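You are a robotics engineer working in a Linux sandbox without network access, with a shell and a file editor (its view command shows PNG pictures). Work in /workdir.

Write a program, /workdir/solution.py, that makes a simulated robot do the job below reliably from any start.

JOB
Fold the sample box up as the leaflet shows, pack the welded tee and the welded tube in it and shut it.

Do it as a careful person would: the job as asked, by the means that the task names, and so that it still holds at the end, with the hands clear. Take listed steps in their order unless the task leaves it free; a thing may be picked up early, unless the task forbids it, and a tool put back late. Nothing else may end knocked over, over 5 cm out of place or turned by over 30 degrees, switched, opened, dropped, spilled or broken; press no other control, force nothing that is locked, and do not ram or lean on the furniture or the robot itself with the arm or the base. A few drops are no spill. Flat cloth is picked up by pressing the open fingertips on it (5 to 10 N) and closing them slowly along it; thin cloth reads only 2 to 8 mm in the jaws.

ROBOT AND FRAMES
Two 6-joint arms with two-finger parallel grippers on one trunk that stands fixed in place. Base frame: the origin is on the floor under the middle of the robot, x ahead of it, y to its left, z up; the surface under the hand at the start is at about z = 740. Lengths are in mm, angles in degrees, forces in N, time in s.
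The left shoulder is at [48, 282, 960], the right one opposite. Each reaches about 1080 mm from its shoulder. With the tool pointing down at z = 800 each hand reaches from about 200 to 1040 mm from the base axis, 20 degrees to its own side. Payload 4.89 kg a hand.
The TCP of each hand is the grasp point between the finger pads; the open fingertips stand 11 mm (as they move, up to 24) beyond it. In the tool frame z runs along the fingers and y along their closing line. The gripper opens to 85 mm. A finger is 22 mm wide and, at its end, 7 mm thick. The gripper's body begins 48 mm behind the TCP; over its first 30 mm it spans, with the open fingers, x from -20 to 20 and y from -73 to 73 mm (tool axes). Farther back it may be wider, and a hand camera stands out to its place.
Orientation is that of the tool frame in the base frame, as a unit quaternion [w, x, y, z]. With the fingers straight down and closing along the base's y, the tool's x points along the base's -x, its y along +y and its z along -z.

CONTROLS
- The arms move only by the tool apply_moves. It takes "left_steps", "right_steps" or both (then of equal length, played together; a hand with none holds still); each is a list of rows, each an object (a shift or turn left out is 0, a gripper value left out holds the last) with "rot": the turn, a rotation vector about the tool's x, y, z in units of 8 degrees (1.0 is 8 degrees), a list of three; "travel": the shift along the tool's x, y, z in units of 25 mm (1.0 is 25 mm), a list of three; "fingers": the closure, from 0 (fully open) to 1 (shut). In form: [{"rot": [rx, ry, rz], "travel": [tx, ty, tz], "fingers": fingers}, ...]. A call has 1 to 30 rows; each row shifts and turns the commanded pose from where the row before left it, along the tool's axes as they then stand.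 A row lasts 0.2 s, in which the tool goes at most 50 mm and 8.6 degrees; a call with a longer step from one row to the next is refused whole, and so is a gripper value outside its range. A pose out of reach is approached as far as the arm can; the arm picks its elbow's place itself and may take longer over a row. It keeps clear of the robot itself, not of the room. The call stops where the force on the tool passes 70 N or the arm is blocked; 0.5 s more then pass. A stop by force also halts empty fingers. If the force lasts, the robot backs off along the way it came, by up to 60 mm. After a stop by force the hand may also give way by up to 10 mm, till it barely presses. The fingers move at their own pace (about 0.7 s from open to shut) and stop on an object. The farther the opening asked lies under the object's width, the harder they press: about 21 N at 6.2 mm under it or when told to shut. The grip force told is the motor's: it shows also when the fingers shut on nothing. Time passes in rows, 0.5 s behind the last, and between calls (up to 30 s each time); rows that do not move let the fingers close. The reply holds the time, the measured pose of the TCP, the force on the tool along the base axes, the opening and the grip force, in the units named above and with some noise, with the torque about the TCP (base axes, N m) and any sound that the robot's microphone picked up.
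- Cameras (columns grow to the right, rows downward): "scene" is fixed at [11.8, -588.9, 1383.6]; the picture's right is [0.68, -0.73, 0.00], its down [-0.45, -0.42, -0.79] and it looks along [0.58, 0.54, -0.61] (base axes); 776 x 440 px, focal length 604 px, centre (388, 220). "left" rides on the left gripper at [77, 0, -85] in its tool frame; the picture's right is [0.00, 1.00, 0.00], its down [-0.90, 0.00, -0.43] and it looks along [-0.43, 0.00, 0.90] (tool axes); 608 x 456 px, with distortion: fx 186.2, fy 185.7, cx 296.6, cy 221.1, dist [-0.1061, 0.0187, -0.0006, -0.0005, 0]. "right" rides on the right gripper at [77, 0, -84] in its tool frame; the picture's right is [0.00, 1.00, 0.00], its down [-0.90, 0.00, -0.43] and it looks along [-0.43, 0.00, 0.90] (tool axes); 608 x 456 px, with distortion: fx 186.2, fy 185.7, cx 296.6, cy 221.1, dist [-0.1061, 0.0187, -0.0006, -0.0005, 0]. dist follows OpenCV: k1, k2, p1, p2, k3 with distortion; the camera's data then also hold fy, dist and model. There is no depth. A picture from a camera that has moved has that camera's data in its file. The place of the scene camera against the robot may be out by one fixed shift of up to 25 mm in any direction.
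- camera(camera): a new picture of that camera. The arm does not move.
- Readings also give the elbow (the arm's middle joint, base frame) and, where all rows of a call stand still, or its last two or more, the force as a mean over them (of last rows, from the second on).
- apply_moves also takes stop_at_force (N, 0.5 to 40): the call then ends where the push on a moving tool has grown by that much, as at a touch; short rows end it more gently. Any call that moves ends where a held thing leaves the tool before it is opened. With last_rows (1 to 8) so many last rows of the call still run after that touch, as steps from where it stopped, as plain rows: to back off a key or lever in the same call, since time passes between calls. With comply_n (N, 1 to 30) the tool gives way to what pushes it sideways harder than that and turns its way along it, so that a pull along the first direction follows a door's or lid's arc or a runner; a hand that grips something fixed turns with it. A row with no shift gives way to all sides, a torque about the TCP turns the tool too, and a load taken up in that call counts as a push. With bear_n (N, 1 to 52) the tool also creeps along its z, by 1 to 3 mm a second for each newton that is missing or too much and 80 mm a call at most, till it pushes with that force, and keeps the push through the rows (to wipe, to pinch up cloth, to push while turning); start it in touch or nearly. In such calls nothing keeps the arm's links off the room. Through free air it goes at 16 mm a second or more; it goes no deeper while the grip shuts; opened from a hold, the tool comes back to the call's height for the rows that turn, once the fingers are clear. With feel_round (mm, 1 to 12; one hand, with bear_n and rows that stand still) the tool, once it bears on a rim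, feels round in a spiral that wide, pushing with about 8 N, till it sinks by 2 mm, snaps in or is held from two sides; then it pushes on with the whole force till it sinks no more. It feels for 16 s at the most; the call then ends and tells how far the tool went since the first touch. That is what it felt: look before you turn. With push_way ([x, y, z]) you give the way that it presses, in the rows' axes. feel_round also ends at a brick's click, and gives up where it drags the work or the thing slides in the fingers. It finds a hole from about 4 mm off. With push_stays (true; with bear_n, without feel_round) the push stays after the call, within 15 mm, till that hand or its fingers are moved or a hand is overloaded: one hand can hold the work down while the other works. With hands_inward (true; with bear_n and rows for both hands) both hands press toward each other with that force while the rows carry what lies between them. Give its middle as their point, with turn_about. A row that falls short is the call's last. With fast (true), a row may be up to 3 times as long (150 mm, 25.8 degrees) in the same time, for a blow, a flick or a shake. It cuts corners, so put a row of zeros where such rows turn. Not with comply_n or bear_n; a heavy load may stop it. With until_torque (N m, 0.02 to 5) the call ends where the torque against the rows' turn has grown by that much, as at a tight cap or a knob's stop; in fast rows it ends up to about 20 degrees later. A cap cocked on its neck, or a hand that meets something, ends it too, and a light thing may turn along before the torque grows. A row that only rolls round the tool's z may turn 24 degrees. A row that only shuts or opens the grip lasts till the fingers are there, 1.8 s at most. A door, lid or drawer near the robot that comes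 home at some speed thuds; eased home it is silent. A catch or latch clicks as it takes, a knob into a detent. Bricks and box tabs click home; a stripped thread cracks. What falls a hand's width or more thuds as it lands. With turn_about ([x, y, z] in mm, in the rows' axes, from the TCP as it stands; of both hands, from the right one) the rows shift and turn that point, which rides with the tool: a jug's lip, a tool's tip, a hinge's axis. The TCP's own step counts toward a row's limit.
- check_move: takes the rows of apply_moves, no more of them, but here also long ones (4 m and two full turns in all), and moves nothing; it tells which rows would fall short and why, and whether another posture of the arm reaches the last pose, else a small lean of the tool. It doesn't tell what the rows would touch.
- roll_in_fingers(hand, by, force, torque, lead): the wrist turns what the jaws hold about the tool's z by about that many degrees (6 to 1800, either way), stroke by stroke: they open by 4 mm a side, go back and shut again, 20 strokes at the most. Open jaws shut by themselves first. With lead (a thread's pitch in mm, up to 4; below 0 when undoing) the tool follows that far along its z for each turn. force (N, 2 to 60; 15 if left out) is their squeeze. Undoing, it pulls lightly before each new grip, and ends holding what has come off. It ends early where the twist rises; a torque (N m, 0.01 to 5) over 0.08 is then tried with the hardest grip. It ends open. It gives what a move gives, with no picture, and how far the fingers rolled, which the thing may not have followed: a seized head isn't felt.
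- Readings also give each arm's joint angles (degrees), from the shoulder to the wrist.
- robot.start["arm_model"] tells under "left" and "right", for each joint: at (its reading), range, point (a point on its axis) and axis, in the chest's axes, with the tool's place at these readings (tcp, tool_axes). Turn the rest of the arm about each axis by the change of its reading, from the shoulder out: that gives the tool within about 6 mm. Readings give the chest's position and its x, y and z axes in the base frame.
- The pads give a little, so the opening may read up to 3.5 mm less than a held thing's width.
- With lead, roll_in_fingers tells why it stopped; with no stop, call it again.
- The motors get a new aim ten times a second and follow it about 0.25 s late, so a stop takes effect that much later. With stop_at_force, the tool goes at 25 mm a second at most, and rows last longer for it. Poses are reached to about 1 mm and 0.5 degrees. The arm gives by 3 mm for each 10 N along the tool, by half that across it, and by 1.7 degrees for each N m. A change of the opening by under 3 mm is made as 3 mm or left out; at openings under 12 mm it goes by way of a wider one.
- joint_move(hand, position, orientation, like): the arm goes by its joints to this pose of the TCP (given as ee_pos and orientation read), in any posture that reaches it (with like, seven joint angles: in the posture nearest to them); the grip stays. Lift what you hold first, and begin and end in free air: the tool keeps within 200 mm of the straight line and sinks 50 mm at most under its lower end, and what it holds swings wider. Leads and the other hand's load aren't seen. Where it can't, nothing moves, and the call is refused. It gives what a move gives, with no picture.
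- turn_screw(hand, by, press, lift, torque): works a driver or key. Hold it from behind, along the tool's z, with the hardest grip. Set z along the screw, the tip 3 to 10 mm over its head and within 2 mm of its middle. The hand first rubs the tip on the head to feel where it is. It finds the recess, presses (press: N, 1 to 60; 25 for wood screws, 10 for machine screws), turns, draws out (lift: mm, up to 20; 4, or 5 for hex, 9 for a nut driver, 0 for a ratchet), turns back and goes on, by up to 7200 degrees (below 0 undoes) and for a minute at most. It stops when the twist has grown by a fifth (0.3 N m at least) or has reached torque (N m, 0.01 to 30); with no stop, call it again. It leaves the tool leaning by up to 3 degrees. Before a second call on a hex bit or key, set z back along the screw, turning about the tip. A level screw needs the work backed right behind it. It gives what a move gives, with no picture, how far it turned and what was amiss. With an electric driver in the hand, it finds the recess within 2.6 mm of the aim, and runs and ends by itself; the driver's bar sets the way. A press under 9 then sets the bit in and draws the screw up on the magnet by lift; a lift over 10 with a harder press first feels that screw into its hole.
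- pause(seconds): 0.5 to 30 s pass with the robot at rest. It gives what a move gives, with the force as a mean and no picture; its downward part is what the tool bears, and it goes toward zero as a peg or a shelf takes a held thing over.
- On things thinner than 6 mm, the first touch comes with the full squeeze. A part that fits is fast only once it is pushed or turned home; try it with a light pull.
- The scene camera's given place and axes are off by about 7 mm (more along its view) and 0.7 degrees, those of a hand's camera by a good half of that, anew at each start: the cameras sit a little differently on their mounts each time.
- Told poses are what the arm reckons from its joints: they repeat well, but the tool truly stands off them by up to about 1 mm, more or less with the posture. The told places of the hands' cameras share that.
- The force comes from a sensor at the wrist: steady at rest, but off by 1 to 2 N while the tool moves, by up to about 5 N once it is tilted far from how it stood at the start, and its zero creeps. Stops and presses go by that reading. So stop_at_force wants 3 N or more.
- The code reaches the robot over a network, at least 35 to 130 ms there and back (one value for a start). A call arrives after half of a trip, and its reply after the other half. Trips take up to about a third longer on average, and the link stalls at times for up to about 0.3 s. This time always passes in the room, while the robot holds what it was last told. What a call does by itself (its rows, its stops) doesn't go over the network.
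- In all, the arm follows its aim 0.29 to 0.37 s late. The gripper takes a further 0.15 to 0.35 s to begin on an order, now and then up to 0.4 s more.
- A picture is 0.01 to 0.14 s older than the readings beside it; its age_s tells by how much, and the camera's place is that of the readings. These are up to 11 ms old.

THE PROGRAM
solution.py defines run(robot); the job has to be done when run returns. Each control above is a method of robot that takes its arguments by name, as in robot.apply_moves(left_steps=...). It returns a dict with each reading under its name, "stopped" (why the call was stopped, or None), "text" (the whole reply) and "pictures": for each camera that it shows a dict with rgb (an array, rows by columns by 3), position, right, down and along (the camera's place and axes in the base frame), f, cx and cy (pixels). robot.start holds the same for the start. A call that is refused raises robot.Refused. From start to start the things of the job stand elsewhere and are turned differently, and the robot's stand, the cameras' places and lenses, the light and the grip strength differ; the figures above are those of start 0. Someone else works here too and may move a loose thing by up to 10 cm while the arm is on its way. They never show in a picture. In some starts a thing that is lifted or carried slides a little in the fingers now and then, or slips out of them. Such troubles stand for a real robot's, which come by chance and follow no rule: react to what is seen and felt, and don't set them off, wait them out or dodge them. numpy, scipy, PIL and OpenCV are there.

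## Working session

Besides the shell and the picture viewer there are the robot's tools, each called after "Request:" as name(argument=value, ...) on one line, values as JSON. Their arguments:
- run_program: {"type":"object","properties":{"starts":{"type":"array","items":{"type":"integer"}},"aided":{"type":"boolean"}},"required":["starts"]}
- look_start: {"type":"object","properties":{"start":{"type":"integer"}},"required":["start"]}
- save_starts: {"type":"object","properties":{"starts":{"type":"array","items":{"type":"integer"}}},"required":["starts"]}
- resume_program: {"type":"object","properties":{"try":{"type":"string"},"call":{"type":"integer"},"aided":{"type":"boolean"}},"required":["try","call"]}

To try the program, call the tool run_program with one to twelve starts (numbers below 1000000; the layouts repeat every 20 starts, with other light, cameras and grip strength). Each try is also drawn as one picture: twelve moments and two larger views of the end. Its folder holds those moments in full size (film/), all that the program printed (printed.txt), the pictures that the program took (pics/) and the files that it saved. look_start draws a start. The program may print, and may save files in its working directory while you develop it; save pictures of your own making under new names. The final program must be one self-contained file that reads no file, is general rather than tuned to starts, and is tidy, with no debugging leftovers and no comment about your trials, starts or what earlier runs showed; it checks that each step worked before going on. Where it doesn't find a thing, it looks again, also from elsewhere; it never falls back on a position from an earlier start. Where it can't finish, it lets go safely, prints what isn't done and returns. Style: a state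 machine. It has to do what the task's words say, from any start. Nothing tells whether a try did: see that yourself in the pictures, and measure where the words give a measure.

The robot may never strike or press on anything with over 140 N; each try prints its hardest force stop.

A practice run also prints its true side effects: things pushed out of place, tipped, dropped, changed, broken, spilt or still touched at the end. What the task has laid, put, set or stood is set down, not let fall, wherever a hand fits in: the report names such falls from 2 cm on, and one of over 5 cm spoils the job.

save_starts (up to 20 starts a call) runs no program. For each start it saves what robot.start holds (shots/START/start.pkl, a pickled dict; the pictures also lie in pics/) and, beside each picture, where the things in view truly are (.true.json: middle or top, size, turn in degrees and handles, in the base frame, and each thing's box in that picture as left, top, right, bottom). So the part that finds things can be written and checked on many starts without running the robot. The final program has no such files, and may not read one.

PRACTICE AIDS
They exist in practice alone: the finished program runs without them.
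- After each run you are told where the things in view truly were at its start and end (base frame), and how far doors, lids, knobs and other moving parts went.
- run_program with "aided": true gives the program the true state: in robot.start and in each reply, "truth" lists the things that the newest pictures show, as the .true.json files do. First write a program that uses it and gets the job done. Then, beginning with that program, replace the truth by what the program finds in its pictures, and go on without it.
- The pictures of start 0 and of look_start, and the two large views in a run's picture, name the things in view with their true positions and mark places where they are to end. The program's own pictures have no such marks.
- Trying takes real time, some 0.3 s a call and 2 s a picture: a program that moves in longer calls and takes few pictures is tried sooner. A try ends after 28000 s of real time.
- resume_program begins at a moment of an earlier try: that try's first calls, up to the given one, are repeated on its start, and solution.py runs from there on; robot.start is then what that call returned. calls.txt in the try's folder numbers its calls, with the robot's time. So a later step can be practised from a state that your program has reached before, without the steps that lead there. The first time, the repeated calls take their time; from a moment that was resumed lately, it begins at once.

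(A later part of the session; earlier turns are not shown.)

```bash
cd /workdir; cat src/a_base.py src/b_view.py
```

```text
import itertools

import cv2
import numpy as np
from scipy.spatial.transform import Rotation
from scipy.stats import siegelslopes

TABLE = 740.0
CARD = 3.0
X, Y, UP = np.eye(3)


class Trouble(Exception):
    """A step did not work."""


def sind(a):
    return np.sin(np.radians(a))


def cosd(a):
    return np.cos(np.radians(a))


def unit(v):
    return np.asarray(v, float) / np.linalg.norm(v)


def wrap(a, period=360):
    return (a + period / 2) % period - period / 2


def rotation(vector):
    """The matrix of a rotation vector in degrees."""
    return cv2.Rodrigues(np.radians(np.array(vector, float)))[0]


def rotvec(R):
    return np.degrees(Rotation.from_matrix(R).as_rotvec())


def ray(a):
    """The direction that rises by an angle from y toward z."""
    return np.array([0, cosd(a), sind(a)])


def finger_reach(width):
    """How far the fingertips stand beyond the TCP at this opening."""
    return np.sqrt(57.15 ** 2 - (width / 2 - 4.9) ** 2) - 32.9


def tool_pose(tips, pointing=-UP, camera=-X, width=0, edge=0):
    z = unit(pointing)
    x = unit(camera - z * np.dot(camera, z))
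    return tips - z * finger_reach(width) - x * edge, np.column_stack([x, np.cross(z, x), z])


# ---------------------------------------------------------------------------------------------- pictures

class View:
    """A picture, sorted by colour, and the camera that took it."""

    TABLE_SHARES = np.array([0.305, 0.370, 0.325])

    def __init__(self, picture, mount):
        self.picture, self.mount = picture, mount
        self.axes = np.column_stack([picture[k] for k in ('right', 'down', 'along')])
        self.focal = np.array([picture['f'], picture.get('fy', picture['f'])])
        self.centre = np.array([picture['cx'], picture['cy']])
        self.dist = np.array(picture.get('dist', [0] * 5), float)
        rgb = picture['rgb'].astype(np.float32) + 1
        shares = rgb / rgb.sum(2, keepdims=True)
        green = (shares[..., 1] - shares[..., 0] > 0.035) & (shares[..., 1] > shares[..., 2]) & (rgb.sum(2) > 120)
        if green.sum() > 500:
            rgb *= (self.TABLE_SHARES / np.median(shares[green], axis=0)).astype(np.float32)
        self.rgb = rgb
        soft = cv2.GaussianBlur(rgb, (0, 0), 0.8)
        total = soft.sum(2)
        red, yellow = (soft[..., 0] - soft[..., 1]) / total, (soft[..., 1] - soft[..., 2]) / total
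        self.table = (red < -0.035) & (yellow > 0.01) & (total > 90)
        self.card = (red > 0.025) & (red < 0.14) & (yellow > 0.04) & (yellow < 0.16) & (total > 70)
        self.other = ~self.table & ~self.card & (total > 150)

    def frame(self):
        """The camera's place and axes, corrected by what is known of its mount."""
        return self.picture['position'] + self.axes @ self.mount[:3], self.axes @ rotation(self.mount[3:])

    def project(self, points):
        place, axes = self.frame()
        p = (points - place) @ axes
        x, y = np.moveaxis(p[..., :2] / np.maximum(p[..., 2:], 1.0), -1, 0)
        shrink = np.minimum(1, 3 / np.maximum(np.hypot(x, y), 1e-9))
        x, y = x * shrink, y * shrink
        k1, k2, p1, p2, k3 = self.dist
        r = x * x + y * y
        g = 1 + r * (k1 + r * (k2 + r * k3))
        bent = np.stack([x * g + 2 * p1 * x * y + p2 * (r + 2 * x * x), y * g + p1 * (r + 2 * y * y) + 2 * p2 * x * y], -1)
        return bent * self.focal + self.centre

    @staticmethod
    def sample(image, pixels, outside=0):
        pixels = pixels.astype(np.float32)
        return cv2.remap(np.asarray(image, np.float32), pixels[..., 0], pixels[..., 1], cv2.INTER_LINEAR,
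                         borderMode=cv2.BORDER_CONSTANT, borderValue=outside)

    def cover(self, outlines):
        """The pixels that these flat outlines in space cover."""
        mask = np.zeros(self.card.shape, np.uint8)
        for outline in outlines:
            cv2.fillPoly(mask, [np.round(self.project(outline) * 16).astype(np.int32)], 1, shift=4)
        return mask

    @staticmethod
    def total(votes, cover):
        return cv2.mean(votes, cover)[0] * cv2.countNonZero(cover)

    def rim(self, pixels, normals, reach):
        """Along each normal, where card gives way to table (in pixels from the point), or nan."""
        steps = np.arange(-reach - 3, reach + 3.1, 0.5)
        line = pixels[:, None] + steps[:, None] * normals[:, None]
        aside = normals[:, None, ::-1] * [1, -1]
        colour = sum(self.sample(self.rgb, line + k * aside) for k in (-1, 0, 1))
        redness = colour[..., 0] - 0.8 * colour[..., 1]
        fall = (redness[:, :-4] - redness[:, 4:])[:, 3:-3]
        before, peak, after = fall[:, :-2], fall[:, 1:-1], fall[:, 2:]
        fits = (self.sample(self.card, line)[:, :-12] > 0.5) & (self.sample(self.table, line)[:, 12:] > 0.5)
        fits &= (peak >= before) & (peak >= after) & (peak > 15)
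        places = steps[6:-6] + 0.25 * (after - before) / np.maximum(2 * peak - before - after, 1e-3)
        best = np.arange(len(pixels)), np.argmax(peak * fits * (1 - 0.3 * abs(steps[6:-6]) / reach), axis=1)
        return np.where(fits[best], places[best], np.nan)


class TableMap:
    """What some views show of the table's plane, on a grid."""

    CELL = 3.0
    GRID = np.stack(np.meshgrid(np.arange(150, 1000, CELL), np.arange(-750, 750, CELL), [TABLE], indexing='ij'), -1)[:, :, 0]

    def __init__(self, views, height=0):
        self.table = self.card = self.other = False
        for view in views:
            pixels = view.project(self.GRID + UP * height)
            self.table = self.table | (view.sample(view.table, pixels) > 0.9)
            self.card = self.card | (view.sample(view.card, pixels) > 0.9)
            self.other = self.other | (view.sample(view.other, pixels) > 0.5)

    def bare(self, points):
        cells = np.round((points - self.GRID[0, 0])[:, :2] / self.CELL).astype(int)
        return bool(np.all((cells >= 0) & (cells < self.table.shape)) and self.table[tuple(cells.T)].mean() > 0.99)

    def front_edge(self, y):
        """The x of the table's front edge at a y, and how the edge is turned."""
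        first = np.argmax(self.table, axis=0)
        columns = [j for j, i in enumerate(first) if i > 3 and self.table[i:i + 8, j].all() and not self.card[:i, j].any()]
        if len(columns) < 60:
            raise Trouble('the edge of the table is not to be seen')
        points = self.GRID[first[columns], columns]
        slope, offset = siegelslopes(points[:, 0], points[:, 1] - y)
        for _ in range(2):
            near = abs(points[:, 0] - offset - slope * (points[:, 1] - y)) < 6
            slope, offset = np.polyfit(points[near, 1] - y, points[near, 0], 1)
        return offset, -np.degrees(np.arctan(slope))

    def patches(self, mask, thinnest):
        """The points of each patch in a mask, the largest patch first."""
        size = int(thinnest / self.CELL) | 1
        mask = cv2.morphologyEx(mask.astype(np.uint8), cv2.MORPH_OPEN, np.ones((size, size), np.uint8))
        count, labels = cv2.connectedComponents(mask)
        return sorted((self.GRID[labels == i] for i in range(1, count)), key=len, reverse=True)


def climb(score, state, steps, halvings):
    """Changes values of a state, in ever finer steps, as long as that raises the score."""
    best = score()
    for scale in 0.5 ** np.arange(halvings + 1):
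        rising = True
        while rising:
            rising = False
            for name, sign in itertools.product(steps, (1, -1)):
                before = state[name]
                state[name] += sign * scale * steps[name]
                value = score()
                if value > best:
                    best, rising = value, True
                else:
                    state[name] = before
    return best
```

```bash
cd /workdir; cat src/c_blank.py src/d_parts.py
```

```text
# ---------------------------------------------------------------------------------------------- the box

class Panel:
    """One flat piece of the blank, in the flat blank's frame: x across, y toward the lid, 0 amid the floor."""

    def __init__(self, parent, hinge, outward, corners):
        self.parent = parent
        self.hinge = np.array([*hinge, CARD / 2])
        self.axis = np.cross([*outward, 0], UP)
        corners = np.array(corners, float)
        ends = np.roll(corners, -1, axis=0)
        sense = np.sign(np.sum(corners[:, 0] * ends[:, 1] - corners[:, 1] * ends[:, 0]))
        outline, points, normals = [], [], []
        for a, b in zip(corners, ends):
            length = np.linalg.norm(b - a)
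            outline += list(np.linspace(a, b, int(length / 25) + 1, endpoint=False))
            along = np.linspace(a, b, 2 * int(length / 6) + 1)[1::2]
            points += list(along)
            normals += [sense * np.array([b[1] - a[1], a[0] - b[0], 0]) / length] * len(along)
        self.outline, self.points = (np.column_stack([p, np.full(len(p), CARD / 2)]) for p in (outline, points))
        self.normals = np.array(normals)


def lay_out_blank():
    def both(half):
        return half + [(-x, y) for x, y in reversed(half)]

    panels = {
        'floor': Panel(None, (0, 0), (0, 0), both([(91.5, -81.5), (91.5, 81.5)])),
        'front': Panel('floor', (0, -81.5), (0, -1), both([(92.5, -81.5), (92.5, -130.6)])),
        'top': Panel('front', (0, -130.6), (0, -1), both([(88.5, -130.6), (88.3, -137.3)])),
        'inner': Panel('top', (0, -137.3), (0, -1), both([(88.3, -137.3), (85.2, -183.8), (67, -183.8), (66, -186.7),
                                                          (34, -186.7), (33, -183.8)])),
        'back': Panel('floor', (0, 81.5), (0, 1), both([(91.5, 81.5), (91.5, 130.7)])),
        'lid': Panel('back', (0, 130.7), (0, 1), both([(87, 130.7), (87, 283.8)])),
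        'flap': Panel('lid', (0, 283.8), (0, 1), both([(81.5, 283.8), (70.5, 323.6)])),
    }
    for s, mark in ((1, '+'), (-1, '-')):
        def mirrored(corners):
            return [(s * x, y) for x, y in corners]

        side = 'side' + mark
        panels[side] = Panel('floor', (s * 91.5, 0), (s, 0), mirrored([(91.5, -78.3), (140, -78.3), (140, 78.3), (91.5, 78.3)]))
        panels['front ear' + mark] = Panel(side, (0, -78.3), (0, -1), mirrored(
            [(94.5, -78.3), (138, -78.3), (138, -117.5), (127.5, -137.3), (94.5, -137.3)]))
        panels['back ear' + mark] = Panel(side, (0, 78.3), (0, 1), mirrored(
            [(94.5, 78.3), (138, 78.3), (138, 115), (127.5, 134.3), (94.5, 134.3)]))
        panels['wing' + mark] = Panel('lid', (s * 87, 0), (s, 0), mirrored(
            [(87, 137), (95, 138.7), (102, 143.7), (109.5, 151.3), (114.5, 158.4), (127.2, 180.6), (127.2, 260.5), (87, 276.5)]))
    return panels


PANELS = lay_out_blank()


class Box:
    """Where the box is and how far each crease is folded, in degrees from flat.

    Its frame has x away from the robot and y toward the lid, so it is a mirror image when the lid is to the right.
    """

    def __init__(self, x, y, yaw, lid_side):
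        self.lid_side = lid_side
        self.state = dict.fromkeys(PANELS, 0.0) | {'x': x, 'y': y, 'yaw': yaw}

    def way(self, vector):
        return self.axes() @ vector

    def axes(self):
        return rotation(UP * self.state['yaw']) * [1, self.lid_side, 1]

    def at(self, point):
        return self.way(point) + [self.state['x'], self.state['y'], TABLE]

    def local(self, points):
        return (points - self.at([0, 0, 0])) @ self.axes()

    def pose(self, point, pointing=-UP, camera=-X, width=0, edge=0):
        """The TCP's pose with the fingertips at a point: their middle, or a place `edge` mm toward the camera."""
        return tool_pose(self.at(point), self.way(pointing), self.way(camera), width, edge)

    def jaws(self, point, lean, width=0, aside=0):
        """The same with the wrist leaning to the front, for a place `aside` mm toward the finger on the lid's side."""
        return self.pose(point - aside * ray(lean), ray(lean - 90), width=width)

    def covers(self, point):
        """Whether a point of the table is on the card, or near it."""
        x, y, _ = self.local(point)
        return abs(x) < 170 and -220 < y < 360

    def frames(self):
        """Each panel's rotation and shift, from the flat blank's frame to the base frame."""
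        frames = {'floor': (self.axes(), self.at([0, 0, 0]))}
        for name, panel in PANELS.items():
            if panel.parent:
                R, t = frames[panel.parent]
                turned = R @ rotation(panel.axis * self.state[name])
                frames[name] = turned, t + (R - turned) @ panel.hinge
        return frames

    def outlines(self):
        return [PANELS[name].outline @ R.T + t for name, (R, t) in self.frames().items()]

    def edges(self):
        """Points along all panels' edges, their outward normals and their panels' normals."""
        rows = [(PANELS[name].points @ R.T + t, PANELS[name].normals @ R.T, np.tile(R[:, 2], (len(PANELS[name].points), 1)))
                for name, (R, t) in self.frames().items()]
        return [np.vstack(column) for column in zip(*rows)]

    def overlap(self, views):
        """A score of how well the box covers card, and not table, in the views."""
        votes = [view.card - 0.2 * view.other - view.table for view in views]

        def score():
            outlines = self.outlines()
            return sum(view.total(vote, view.cover(outlines)) for view, vote in zip(views, votes))
        return score

    def search(self, views):
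        """Finds the pose roughly, from up to a hand's breadth off."""
        return climb(self.overlap(views), self.state, {'x': 24, 'y': 24, 'yaw': 8}, 3)

    def scan(self, views, crease, angles):
        """Sets a crease to the angle that suits the views best, near its present one if they do not tell."""
        score, present = self.overlap(views), self.state[crease]

        def rate(angle):
            self.state[crease] = angle
            return score() - 2 * abs(angle - present)
        self.state[crease] = float(max([present, *angles], key=rate))

    def silhouette(self, view):
        """The edge points on the box's outline in a view: their numbers, faces, pixels and outward normals."""
        points, normals, faces = self.edges()
        middle = view.project(points)
        along = view.project(points + np.cross(normals, faces)) - middle
        out = along[:, ::-1] * [1, -1] / (np.linalg.norm(along, axis=1, keepdims=True) + 1e-9)
        cover = view.cover(self.outlines())
        covered = view.sample(cover, middle[:, None] + np.array([-3, 3, -5, 5])[:, None] * out[:, None], 1)
        lead = covered[:, ::2].sum(1) - covered[:, 1::2].sum(1)
        lead = np.where(lead == 0, np.sum((view.project(points + normals) - middle) * out, 1), lead)
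        out *= np.sign(lead)[:, None]
        free = np.where(lead > 0, covered[:, 1::2].sum(1), covered[:, ::2].sum(1)) < 0.2
        face = np.sign(np.sum((view.project(points + faces) - middle) * out, 1)) * CARD / 2
        kept = np.flatnonzero(free & (np.linalg.norm(along, axis=1) > 0.15))
        return kept, face[kept, None], view.project((points + faces * face[:, None])[kept]), out[kept]

    def refine(self, views, creases=(), mount=None, reaches=(8, 5, 3, 2, 2)):
        """Fits pose, creases and camera mount to the card's outline; returns the share of it that matches."""
        names = ['x', 'y', 'yaw', *creases]
        values = np.array([self.state[name] for name in names] + ([] if mount is None else list(mount)), float)
        spread = np.array([50, 50, 20] + [15] * len(creases) + ([] if mount is None else [5] * 3 + [0.6] * 3))
        expected = values.copy()
        expected[len(names):] = 0

        def offsets(values, matches):
            self.state.update(zip(names, values))
            if mount is not None:
                mount[:] = values[len(names):]
            points, _, faces = self.edges()
            return np.concatenate([np.sum((view.project(points[kept] + faces[kept] * face) - seen) * out, 1)
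                                   for view, kept, face, seen, out in matches])

        for reach in reaches:
            matches, judged = [], 0
            for view in views:
                kept, face, pixels, out = self.silhouette(view)
                if len(kept):
                    shift = view.rim(pixels, out, reach)
                    hit = np.isfinite(shift)
                    matches.append((view, kept[hit], face[hit], (pixels + shift[:, None] * out)[hit], out[hit]))
                    near = view.sample(view.card | view.table, pixels[:, None] + np.array([[-3], [3]]) * out[:, None])
                    judged += np.sum(hit | (near.min(1) > 0.5))
            if sum(len(match[1]) for match in matches) < 20:
                return 0.0
            errors = offsets(values, matches)
            slopes = np.column_stack([(offsets(values + step, matches) - errors) / 0.01 for step in 0.01 * np.eye(len(values))])
            change = np.zeros(len(values))
            for _ in range(4):
                weights = 1 / (1 + ((errors + slopes @ change) / (reach / 4)) ** 2)
                change = np.linalg.solve((slopes.T * weights) @ slopes + np.diag(1 / spread ** 2),
                                         (expected - values) / spread ** 2 - (slopes.T * weights) @ errors)
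            values = values + change
            errors = offsets(values, matches)
        return np.sum(abs(errors) < 1.2) / judged


def find_blank(views):
    """The flat blank, roughly, wherever it lies and whichever way; None if the views do not show it."""
    chart = TableMap(views)
    patches = chart.patches(chart.card & ~chart.table, 20)
    if not patches or len(patches[0]) * chart.CELL ** 2 < 30000:
        return None
    middle = patches[0].mean(0)
    guesses = []
    for yaw, lid_side in itertools.product(range(-75, 90, 15), (1, -1)):
        box = Box(0, 0, yaw, lid_side)
        box.state['x'], box.state['y'], _ = middle - box.way([0, 50, 0])
        guesses.append(box)
    guesses.sort(key=lambda box: -box.overlap(views)())
    return max((next(box for box in guesses if box.lid_side == side) for side in (1, -1)), key=lambda box: box.search(views))


# ---------------------------------------------------------------------------------------------- the parts

TEE = np.array([(-20, 0), (20, 0), (20, 3), (5, 3), (1.5, 6.5), (1.5, 21), (-1.5, 21), (-1.5, 6.5), (-5, 3), (-20, 3)])
TOPPLED_TEE = (TEE - [20, 3]) @ rotation(UP * 135.8)[:2, :2] - [13.3, 0]
SHAPES = {'tee': (80, [TEE, TOPPLED_TEE, TOPPLED_TEE * [-1, 1]]),
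          'tube': (90, [np.array([(-10, 0), (10, 0), (10, 20), (-10, 20)])])}


class Part:
    """A welded sample lying on the table or on the card: a cross-section drawn out along its yaw."""

    def __init__(self, name, section, x, y, yaw):
        self.name, self.length, self.section = name, SHAPES[name][0], section
        self.state = {'x': x, 'y': y, 'yaw': yaw}
        self.match = 0.0

    def middle(self):
        return np.array([self.state['x'], self.state['y'], TABLE])

    def corners(self):
        ends = [np.column_stack([np.full(len(self.section), s * self.length / 2), self.section]) for s in (1, -1)]
        return np.array(ends) @ rotation(UP * self.state['yaw']).T + self.middle()

    def outlines(self):
        a, b = self.corners()
        return [a, b, *np.stack([a, b, np.roll(b, 1, axis=0), np.roll(a, 1, axis=0)], axis=1)]

    def fit(self, view):
        """Fits the pose to a view, and rates by `match` how well the shape and what is seen cover each other."""
        ground = view.table | view.card
        votes = view.other - 1.0 * ground
        climb(lambda: view.total(votes, view.cover(self.outlines())), self.state, {'x': 4, 'y': 4, 'yaw': 4}, 3)
        cover = view.cover(self.outlines())
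        around = cv2.dilate(cover, np.ones((13, 13), np.uint8)) > cv2.dilate(cover, np.ones((3, 3), np.uint8))
        self.match = np.sum(view.other & (cover > 0)) / (cover.sum() + np.sum(around & ~ground) + 1)
        return self


def find_parts(view):
    """The parts that a view shows, by name."""
    chart = TableMap([view], 10)
    fits = []
    for patch in chart.patches(chart.other, 9):
        (x, y), sizes, angle = cv2.minAreaRect(patch[:, :2].astype(np.float32))
        if 60 < max(sizes) < 140 and min(sizes) < 80 and np.linalg.norm(patch[0] - view.frame()[0]) < 700:
            yaw = angle + 90 * (sizes[1] > sizes[0])
            fits.append(max((Part(name, section, x, y, yaw).fit(view) for name, (_, sections) in SHAPES.items() for section in sections),
                            key=lambda part: part.match))
    return {part.name: part for part in sorted(fits, key=lambda part: part.match) if part.match > 0.65}
```

```bash
cd /workdir; cat src/e_hand.py src/f_folds.py
```

```text
# ---------------------------------------------------------------------------------------------- the arms

class Hand:
    """One arm. It keeps the pose that it was last told to take, since rows are steps from there."""

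    def __init__(self, robot, name):
        self.robot, self.name = robot, name
        self.side = 1 if name == 'left' else -1
        self.reading = robot.start
        self.mount = np.zeros(6)
        self.carrying = False
        self.p, self.R = self.measured()

    def read(self, what):
        return np.array(self.reading[f'{self.name}_{what}'], float)

    def measured(self):
        return self.read('ee_pos'), Rotation.from_quat(np.roll(self.read('orientation'), -1)).as_matrix()

    def opening(self):
        return float(self.read('gripper_width'))

    def tips(self):
        p, R = self.measured()
        return p + R[:, 2] * finger_reach(self.opening())

    def shifted(self, shift):
        return self.p + shift, self.R

    def drawn_back(self, distance):
        return self.shifted(-distance * self.R[:, 2])

    def view(self):
        return View(self.robot.camera(camera=self.name)['pictures'][self.name], self.mount)

    def pause(self, seconds):
        self.reading = self.robot.pause(seconds=seconds)

    def path(self, poses, step):
        path = [(self.p, self.R)]
        for p, R in poses:
            start, axes = path[-1]
            turn = rotvec(axes.T @ R)
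            count = int(max(1, np.ceil(np.linalg.norm(p - start) / step), np.ceil(np.linalg.norm(turn) / 7)))
            path += [(start + (p - start) * t, axes @ rotation(turn * t)) for t in np.arange(1, count + 1) / count]
        return path[1:]

    def play(self, path, width=None, **options):
        """Runs along a path, a row to each pose; tells why it was stopped, if it was."""
        while path:
            count = -(-len(path) // -(-len(path) // 30))
            rows = []
            for p, R in path[:count]:
                rows.append({'travel': (self.R.T @ (p - self.p) / 25).tolist(), 'rot': (rotvec(self.R.T @ R) / 8).tolist()})
                self.p, self.R = p, R
            if width is not None:
                rows[0]['fingers'] = float(1 - width / 85)
            self.reading = self.robot.apply_moves(**{f'{self.name}_steps': rows}, **options)
            stopped = self.reading['stopped']
            if stopped:
                self.p, self.R = self.measured()
                if self.carrying or 'held thing' not in stopped:
                    return stopped
                # Card that was only pressed between the fingers has been left behind on purpose: go on from here.
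                gaps = [np.linalg.norm(p - self.p) + np.linalg.norm(rotvec(self.R.T @ R)) for p, R in path[:count]]
                count = int(np.argmin(gaps))
                path = self.path(path[count:count + 1], 25) + path[count + 1:]
            else:
                path = path[count:]
        return None

    def move(self, *poses, step=8.0, width=None, rest=0, **options):
        """Goes through the poses; it may bend card on the way."""
        path = self.path(poses or [(self.p, self.R)], step)
        stopped = self.play(path + path[-1:] * rest, width, **options)
        if stopped:
            raise Trouble(f'the {self.name} hand was stopped ({stopped})')

    def grip(self, width):
        self.move(width=width, rest=4)
        return self.opening()

    def fly(self, *poses, step=35.0, width=None):
        """Goes through free air, and makes up for what the arm is off at the end."""
        for _ in range(3):
            self.move(*poses, step=step, width=width)
            p, R = self.measured()
            if np.linalg.norm(p - self.p) < 1.5 and np.linalg.norm(rotvec(R.T @ self.R)) < 0.7:
                return
            self.p, self.R = p, R
            poses, width = poses[-1:], None
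        raise Trouble(f'the {self.name} hand does not get to its place')

    def touch(self, pose, force=5.0, step=3.0):
        """Goes toward a pose until it meets something; tells whether it did."""
        stopped = self.play(self.path([pose], step), stop_at_force=force)
        if stopped and 'held thing' in stopped:
            raise Trouble('the part slipped out of the fingers')
        return bool(stopped)

    def slip_in(self, pose):
        """Brings the open fingers round something, and gives up if they run into it."""
        if self.touch(pose, force=10, step=5):
            raise Trouble(f'the {self.name} fingers ran into something')

    def bear(self, force, way, *poses, step=8.0):
        """Pushes along a way of the base frame with a force, through the poses and after them."""
        self.move(*poses, step=step, rest=0 if poses else 3, bear_n=force, push_stays=True, push_way=(self.R.T @ way).tolist())
        self.p = self.measured()[0]


# ---------------------------------------------------------------------------------------------- the folds
# Points are in the box's frame, in mm. Creased card springs back by about two fifths of its bend, so each
# crease is bent well past where it is to stay, and held there for a while.

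def hold(hand, box, point, lean, force):
    """Pins the box down with both open fingers, the wrist leaning out of the other hand's way."""
    def pose(height):
        return box.pose(point + UP * height, ray(lean - 90), -np.sign(lean) * Y, 68, 11)

    hand.fly(pose(105), pose(62 if point[2] < 10 else 12), width=68)
    if not hand.touch(pose(-5), step=5) or box.local(hand.tips())[2] > point[2] + 11 * sind(abs(lean)) + 5:
        raise Trouble('the fingers did not come down on the card as expected')
    hand.bear(force, -UP)


def release(hand):
    hand.move(hand.shifted(UP * 20), step=5)
    hand.p = hand.measured()[0]
    hand.fly(hand.shifted(UP * 90))


def press_flat(hand, box, point, width, force):
    def pose(z):
        return box.pose(point + UP * z, width=width)

    hand.fly(pose(110), pose(65 if box.state['side-'] or box.state['side+'] else 15), width=width)
    if not hand.touch(pose(-3), step=5) or box.local(hand.tips())[2] > 8:
        raise Trouble('the fingers did not come down on the card as expected')
    hand.bear(force, -UP)


def slide(hand, box, shift):
    """Slides the box over the table under two fingers."""
    press_flat(hand, box, np.zeros(3), 70, 15)
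    hand.bear(15, -UP, hand.shifted(shift), step=6)
    release(hand)


def swing(pivot, hand, box, angle):
    """Turns the box about one hand's shut fingers, the other hand leading the flat lid round."""
    press_flat(pivot, box, -40 * Y, 0, 6)
    press_flat(hand, box, 260 * Y, 0, 25)
    centre = box.at(-40 * Y)
    turns = [rotation(UP * angle * t) for t in np.linspace(0, 1, 7)[1:]]
    hand.bear(25, -UP, *[(centre + R @ (hand.p - centre), R @ hand.R) for R in turns], step=6)
    release(hand)
    release(pivot)


def scoop(hand, box, edge, outward, radius, height, camera=-X):
    """Lifts a flat panel: the back of the shut fingers presses on its edge and draws it up by friction."""
    def pose(gap, z):
        return box.pose(edge + outward * (gap + 6.5) + UP * z, camera=camera)

    def arc(z):
        return box.way(outward * np.sqrt(radius ** 2 - z ** 2) + UP * z)

    hand.fly(pose(6, 100), pose(6, 8), width=0)
    if not hand.touch(pose(6, -6), step=1.5):
        raise Trouble('there is no table beside the edge')
    ground = box.local(hand.tips())[2]
    if ground > 2:
        raise Trouble('the fingers came down on something beside the edge')
    hand.move(pose(6, ground - 0.3), pose(-1, ground - 0.3), step=3)
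    inward = -box.way(outward)
    hand.bear(17, inward)
    heights = height * np.linspace(0, 1, 20 + height // 10)[1:] ** 1.6
    hand.bear(17, inward, *[hand.shifted(arc(z) - arc(0)) for z in heights])
    hand.pause(3)
    hand.move(hand.shifted(-inward * 30), step=5)
    hand.p = hand.measured()[0]
    hand.fly(hand.shifted(UP * 80))


def bend_side(hand, box, s, top=165):
    """Sweeps a lifted side wall over toward the floor."""
    hinge, outward = np.array([91.5 * s, 20, 1.5]), s * X

    def pose(out, up):
        return box.pose(hinge + outward * out + UP * up, camera=Y)

    def arc(a):
        if a < 90:
            return pose(49.5 * cosd(a) + 9, max(40.5 * sind(a) - 8, 0))
        return pose(40.5 * cosd(a) + 1.5 * sind(a) + 6.5, 40.5 * sind(a) - 1.5 * cosd(a))

    hand.fly(pose(63.5, 100), pose(63.5, 0.5), width=0)
    hand.move(*[arc(a) for a in range(15, 131, 5)])
    hand.move(*[arc(a) for a in range(135, top + 1, 5)], rest=1)
    hand.pause(15)
    hand.move(*[arc(a) for a in range(top, 109, -5)], pose(4, 45), pose(16, 55), step=4)
    hand.fly(pose(25, 110))


def bend_ear(hand, box, sx, sy, top=155):
    """Sweeps an ear inward with the pad of the outer finger."""
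    def pose(a, z=None, out=0):
        along, face = np.array([-sx * sind(a), sy * cosd(a), 0]), np.array([-sx * cosd(a), -sy * sind(a), 0])
        z = np.interp(a, [70, 120], [6.5, 18]) if z is None else z
        finger = ([(91.5 + out) * sx, 78.3 * sy, z] + np.interp(a, [20, 70], [42, 34]) * along
                  - (1.5 + 3.5 * abs(face[0]) + 11 * abs(face[1])) * face)
        return box.pose(finger - sx * X * 26, camera=sy * Y, width=45)

    hand.fly(pose(-55, 90, 4), pose(-55, None, 4), width=45)
    hand.move(*[pose(a) for a in range(-50, 41, 10)], step=5)
    hand.move(*[pose(a) for a in range(50, top + 1, 5)], step=6, rest=2)
    hand.move(*[pose(a) for a in range(top, 69, -10)], step=6)
    hand.fly(pose(70, 90))


def raise_front(hand, box):
    """Takes the lifted inner wall by its faces and stands the front wall up with it."""
    def pose(a, width=0):
        inner = 50 + a * 40 / 90
        point = [0, -81.5, 1.5] + 49.1 * ray(180 - a) + 6.7 * ray(180 - (a + inner) / 2) + (22 - a / 22) * ray(180 - inner)
        return box.jaws(point, 90 - inner, width)

    p, R = pose(0, 40)
    hand.fly((p + box.way([0, -35, 80]), R), (p + box.way([0, -35, 0]), R), width=40)
    hand.slip_in((p, R))
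    hand.move(pose(0), width=0, rest=5)
    if not 1.2 < hand.opening() < 6:
        raise Trouble('the inner wall is not between the fingers')
    hand.move(*[pose(a) for a in range(5, 91, 5)], step=5)
    hand.pause(5)
    hand.move(pose(90, 25), width=25, rest=3)
    hand.move(pose(50, 25))
    hand.fly(hand.drawn_back(50))


def crease_front(hand, box):
    """Pushes the inner wall over the top of the front wall."""
    def pose(a):
        point = [0, -81.5, 50.6] + 6.7 * ray(90 - a / 2) + 26 * ray(90 - a) + (1.5 + 6.5 * abs(sind(a - 70))) * ray(180 - a)
        return box.jaws(point, 20)

    p, R = pose(0)
    hand.fly(hand.shifted(box.way([0, -30, 0])), (p + box.way([0, -75, 0]), R), width=0)
    hand.move((p, R))
    hand.move(*[pose(a) for a in range(10, 111, 10)], step=3)
    hand.pause(10)
    hand.move(*[pose(a) for a in range(110, 49, -10)], step=4)
    hand.move(hand.shifted(box.way([0, -75, 0])))


def roll_front(hand, box):
    """With one finger behind the front wall, the other rolls the inner wall down over the ears; returns the wall's thickness."""
    def pose(y, z, lean, width):
        return box.jaws(np.array([0, y, z]), lean, width, -width / 2)

    hand.fly(pose(-165, 42, 45, 34), width=34)
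    hand.move(pose(-83.5, 42, 45, 34), step=5)
    hand.move(*[pose(-83.5, z, lean, 34) for z, lean in ((42, 30), (40, 15), (34, 0), (24, 0))], pose(-83.5, 24, 0, 26), step=3)
    hand.grip(26)
    hand.move(pose(-83.5, 9, 0, 26), pose(-83.5, 9, 0, 20), step=3)
    hand.grip(0)
    hand.move(pose(-83.5, 9, 0, 12), step=1, rest=4)
    hand.move(pose(-83.5, 12, 0, 10), step=1, rest=4)
    thickness = hand.opening()
    hand.grip(30)
    hand.fly(hand.shifted(UP * 90))
    return thickness


def seat_front(hand, box):
    """Presses on the wall's top, so that the tabs go down into their slots."""
    hand.fly(box.pose([0, -76, 100]), box.pose([0, -76, 57]), width=0)
    hand.bear(20, -UP)
    hand.pause(10)
    hand.move(box.pose([0, -76, 70]), step=4)
    hand.fly(box.pose([0, -76, 110]))


def along_lid(back, lid, distance):
    return [0, 81.5, 1.5] + 49.2 * ray(back) + distance * ray(back + lid)


def along_flap(back, lid, flap, distance):
    return along_lid(back, lid, 153.1) + distance * ray(back + lid + flap)


def flap_pose(box, back, lid, flap, distance=8):
    return box.jaws(along_flap(back, lid, flap, distance), back + lid + flap - 90)


def steer(hand, box, start, end, count, distance=8, step=12):
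    """Leads the pinched flap from one set of angles (back wall, lid, flap) to another."""
    hand.move(*[flap_pose(box, *angles, distance) for angles in np.linspace(start, end, count + 1)[1:]], step=step)


def pinch(hand, what):
    if not 1.2 < hand.grip(0) < 6:
        raise Trouble(f'the {what} is not between the fingers')


def raise_back(hand, box):
    """Takes the lifted flap by its faces and bends the back wall up with it, then the lid's crease."""
    def pose(y, z):
        return box.jaws(np.array([0, y, z]), -45, 50, 25)

    hand.fly(pose(350, 90), pose(350, 7.5), width=50)
    hand.slip_in(pose(300, 7.5))
    hand.move(flap_pose(box, 2, 18, 25), step=6)
    pinch(hand, 'flap')
    steer(hand, box, (2, 18, 25), (90, 26, 5), 20, step=14)
    hand.pause(15)
    steer(hand, box, (90, 26, 5), (50, 70, 5), 8, step=10)
    hand.pause(10)
    steer(hand, box, (50, 70, 5), (50, 38, 5), 8, step=14)
    hand.grip(60)
    hand.p = hand.measured()[0]
    hand.fly(hand.drawn_back(80))


def twist_wing(hand, box, s):
    """Pinches a wing from the flap's end and turns it about its crease."""
    back, lid = box.state['back'], box.state['lid']

    def pose(a, distance=105):
        out = cosd(a) * s * X + sind(a) * ray(back + lid + 90)
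        return box.pose(along_lid(back, lid, distance) + 87 * s * X + 28 * out, -ray(back + lid), -s * out)

    hand.fly(pose(0, 235), pose(0, 170), width=70)
    hand.slip_in(pose(0))
    pinch(hand, 'wing')
    hand.move(*[pose(a) for a in range(5, 106, 5)])
    hand.pause(3)
    hand.move(*[pose(a) for a in range(100, 59, -5)])
    hand.grip(22)
    hand.move(pose(60, 235), step=15)


def squeeze_wing(hand, box, s):
    """Lays a half bent wing flat on the lid between the fingers."""
    back, lid = box.state['back'], box.state['lid']
    up, face = ray(back + lid), ray(back + lid + 90)

    def pose(out, inward, width, distance=108):
        point = along_lid(back, lid, distance) + (87 + out) * s * X + inward * face
        return box.pose(point, -cosd(15) * up - sind(15) * s * X, -X, width, 11 * s)

    hand.fly(pose(40, 8, 40, 235), pose(40, 8, 40), width=40)
    hand.move(pose(0, 8, 40), step=6)
    hand.move(pose(-8, 10, 40), step=3)
    hand.grip(28)
    hand.move(pose(-20, 8, 28), step=3)
    hand.grip(0)
    hand.pause(10)
    hand.grip(36)
    hand.move(pose(30, 8, 36), step=6)
    hand.move(pose(30, 8, 36, 235), step=15)


def bend_flap(hand, box):
    back, lid, flap = (box.state[name] for name in ('back', 'lid', 'flap'))
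    hand.fly(flap_pose(box, back, lid, flap, 85), width=60)
    hand.slip_in(flap_pose(box, back, lid, flap, 12))
    pinch(hand, 'flap')
    steer(hand, box, (back, lid, flap), (25, 20, 100), 24, 12, 10)
    hand.pause(1)
    steer(hand, box, (25, 20, 100), (0.8 * back + 5, 0.8 * lid + 4, 55), 11, 12, 10)
    hand.grip(30)
    hand.move(hand.drawn_back(60), step=10)


def lower_lid(hand, box):
    """One open finger pushes the lid over, while the other comes to stand the back wall upright."""
    def pose(back, lid, gap=0):
        return box.jaws(along_lid(back, lid, 68) + (1.5 + gap) * ray(back + lid - 90), -40, 75, -41.5)

    start = box.state['back'], box.state['lid']
    p, R = pose(*start, 60)
    hand.fly((p + UP * 150, R), (p, R), width=75)
    hand.move(*[pose(*angles) for angles in np.linspace(start, (90, 43), 4)], pose(90, 55), step=6)


def tilt_lid(hand, box, lean):
    """Rocks about the finger on the back wall, so that the other finger brings the lid further down."""
    hand.move(box.jaws(np.array([0, 84, 36]), -lean, 75, 37.5), step=3)


def tuck_flap(hand, box):
    """Pushes the flap in behind the front wall, and the lid down with it."""
    def pose(lid, flap, gap=0):
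        return box.jaws(along_flap(90, lid, flap, 33) + (1.5 + gap) * ray(lid + flap), 35, 0, 6.5)

    rest = box.state['flap']
    hand.fly(hand.shifted(box.way([0, -40, 40])), pose(60, rest, 40), pose(60, rest, 8), width=0)
    hand.move(*[pose(*angles) for angles in ((60, rest), (60, 75), (60, 95), (62, 110), (69, 110), (75, 108))], step=3)
```

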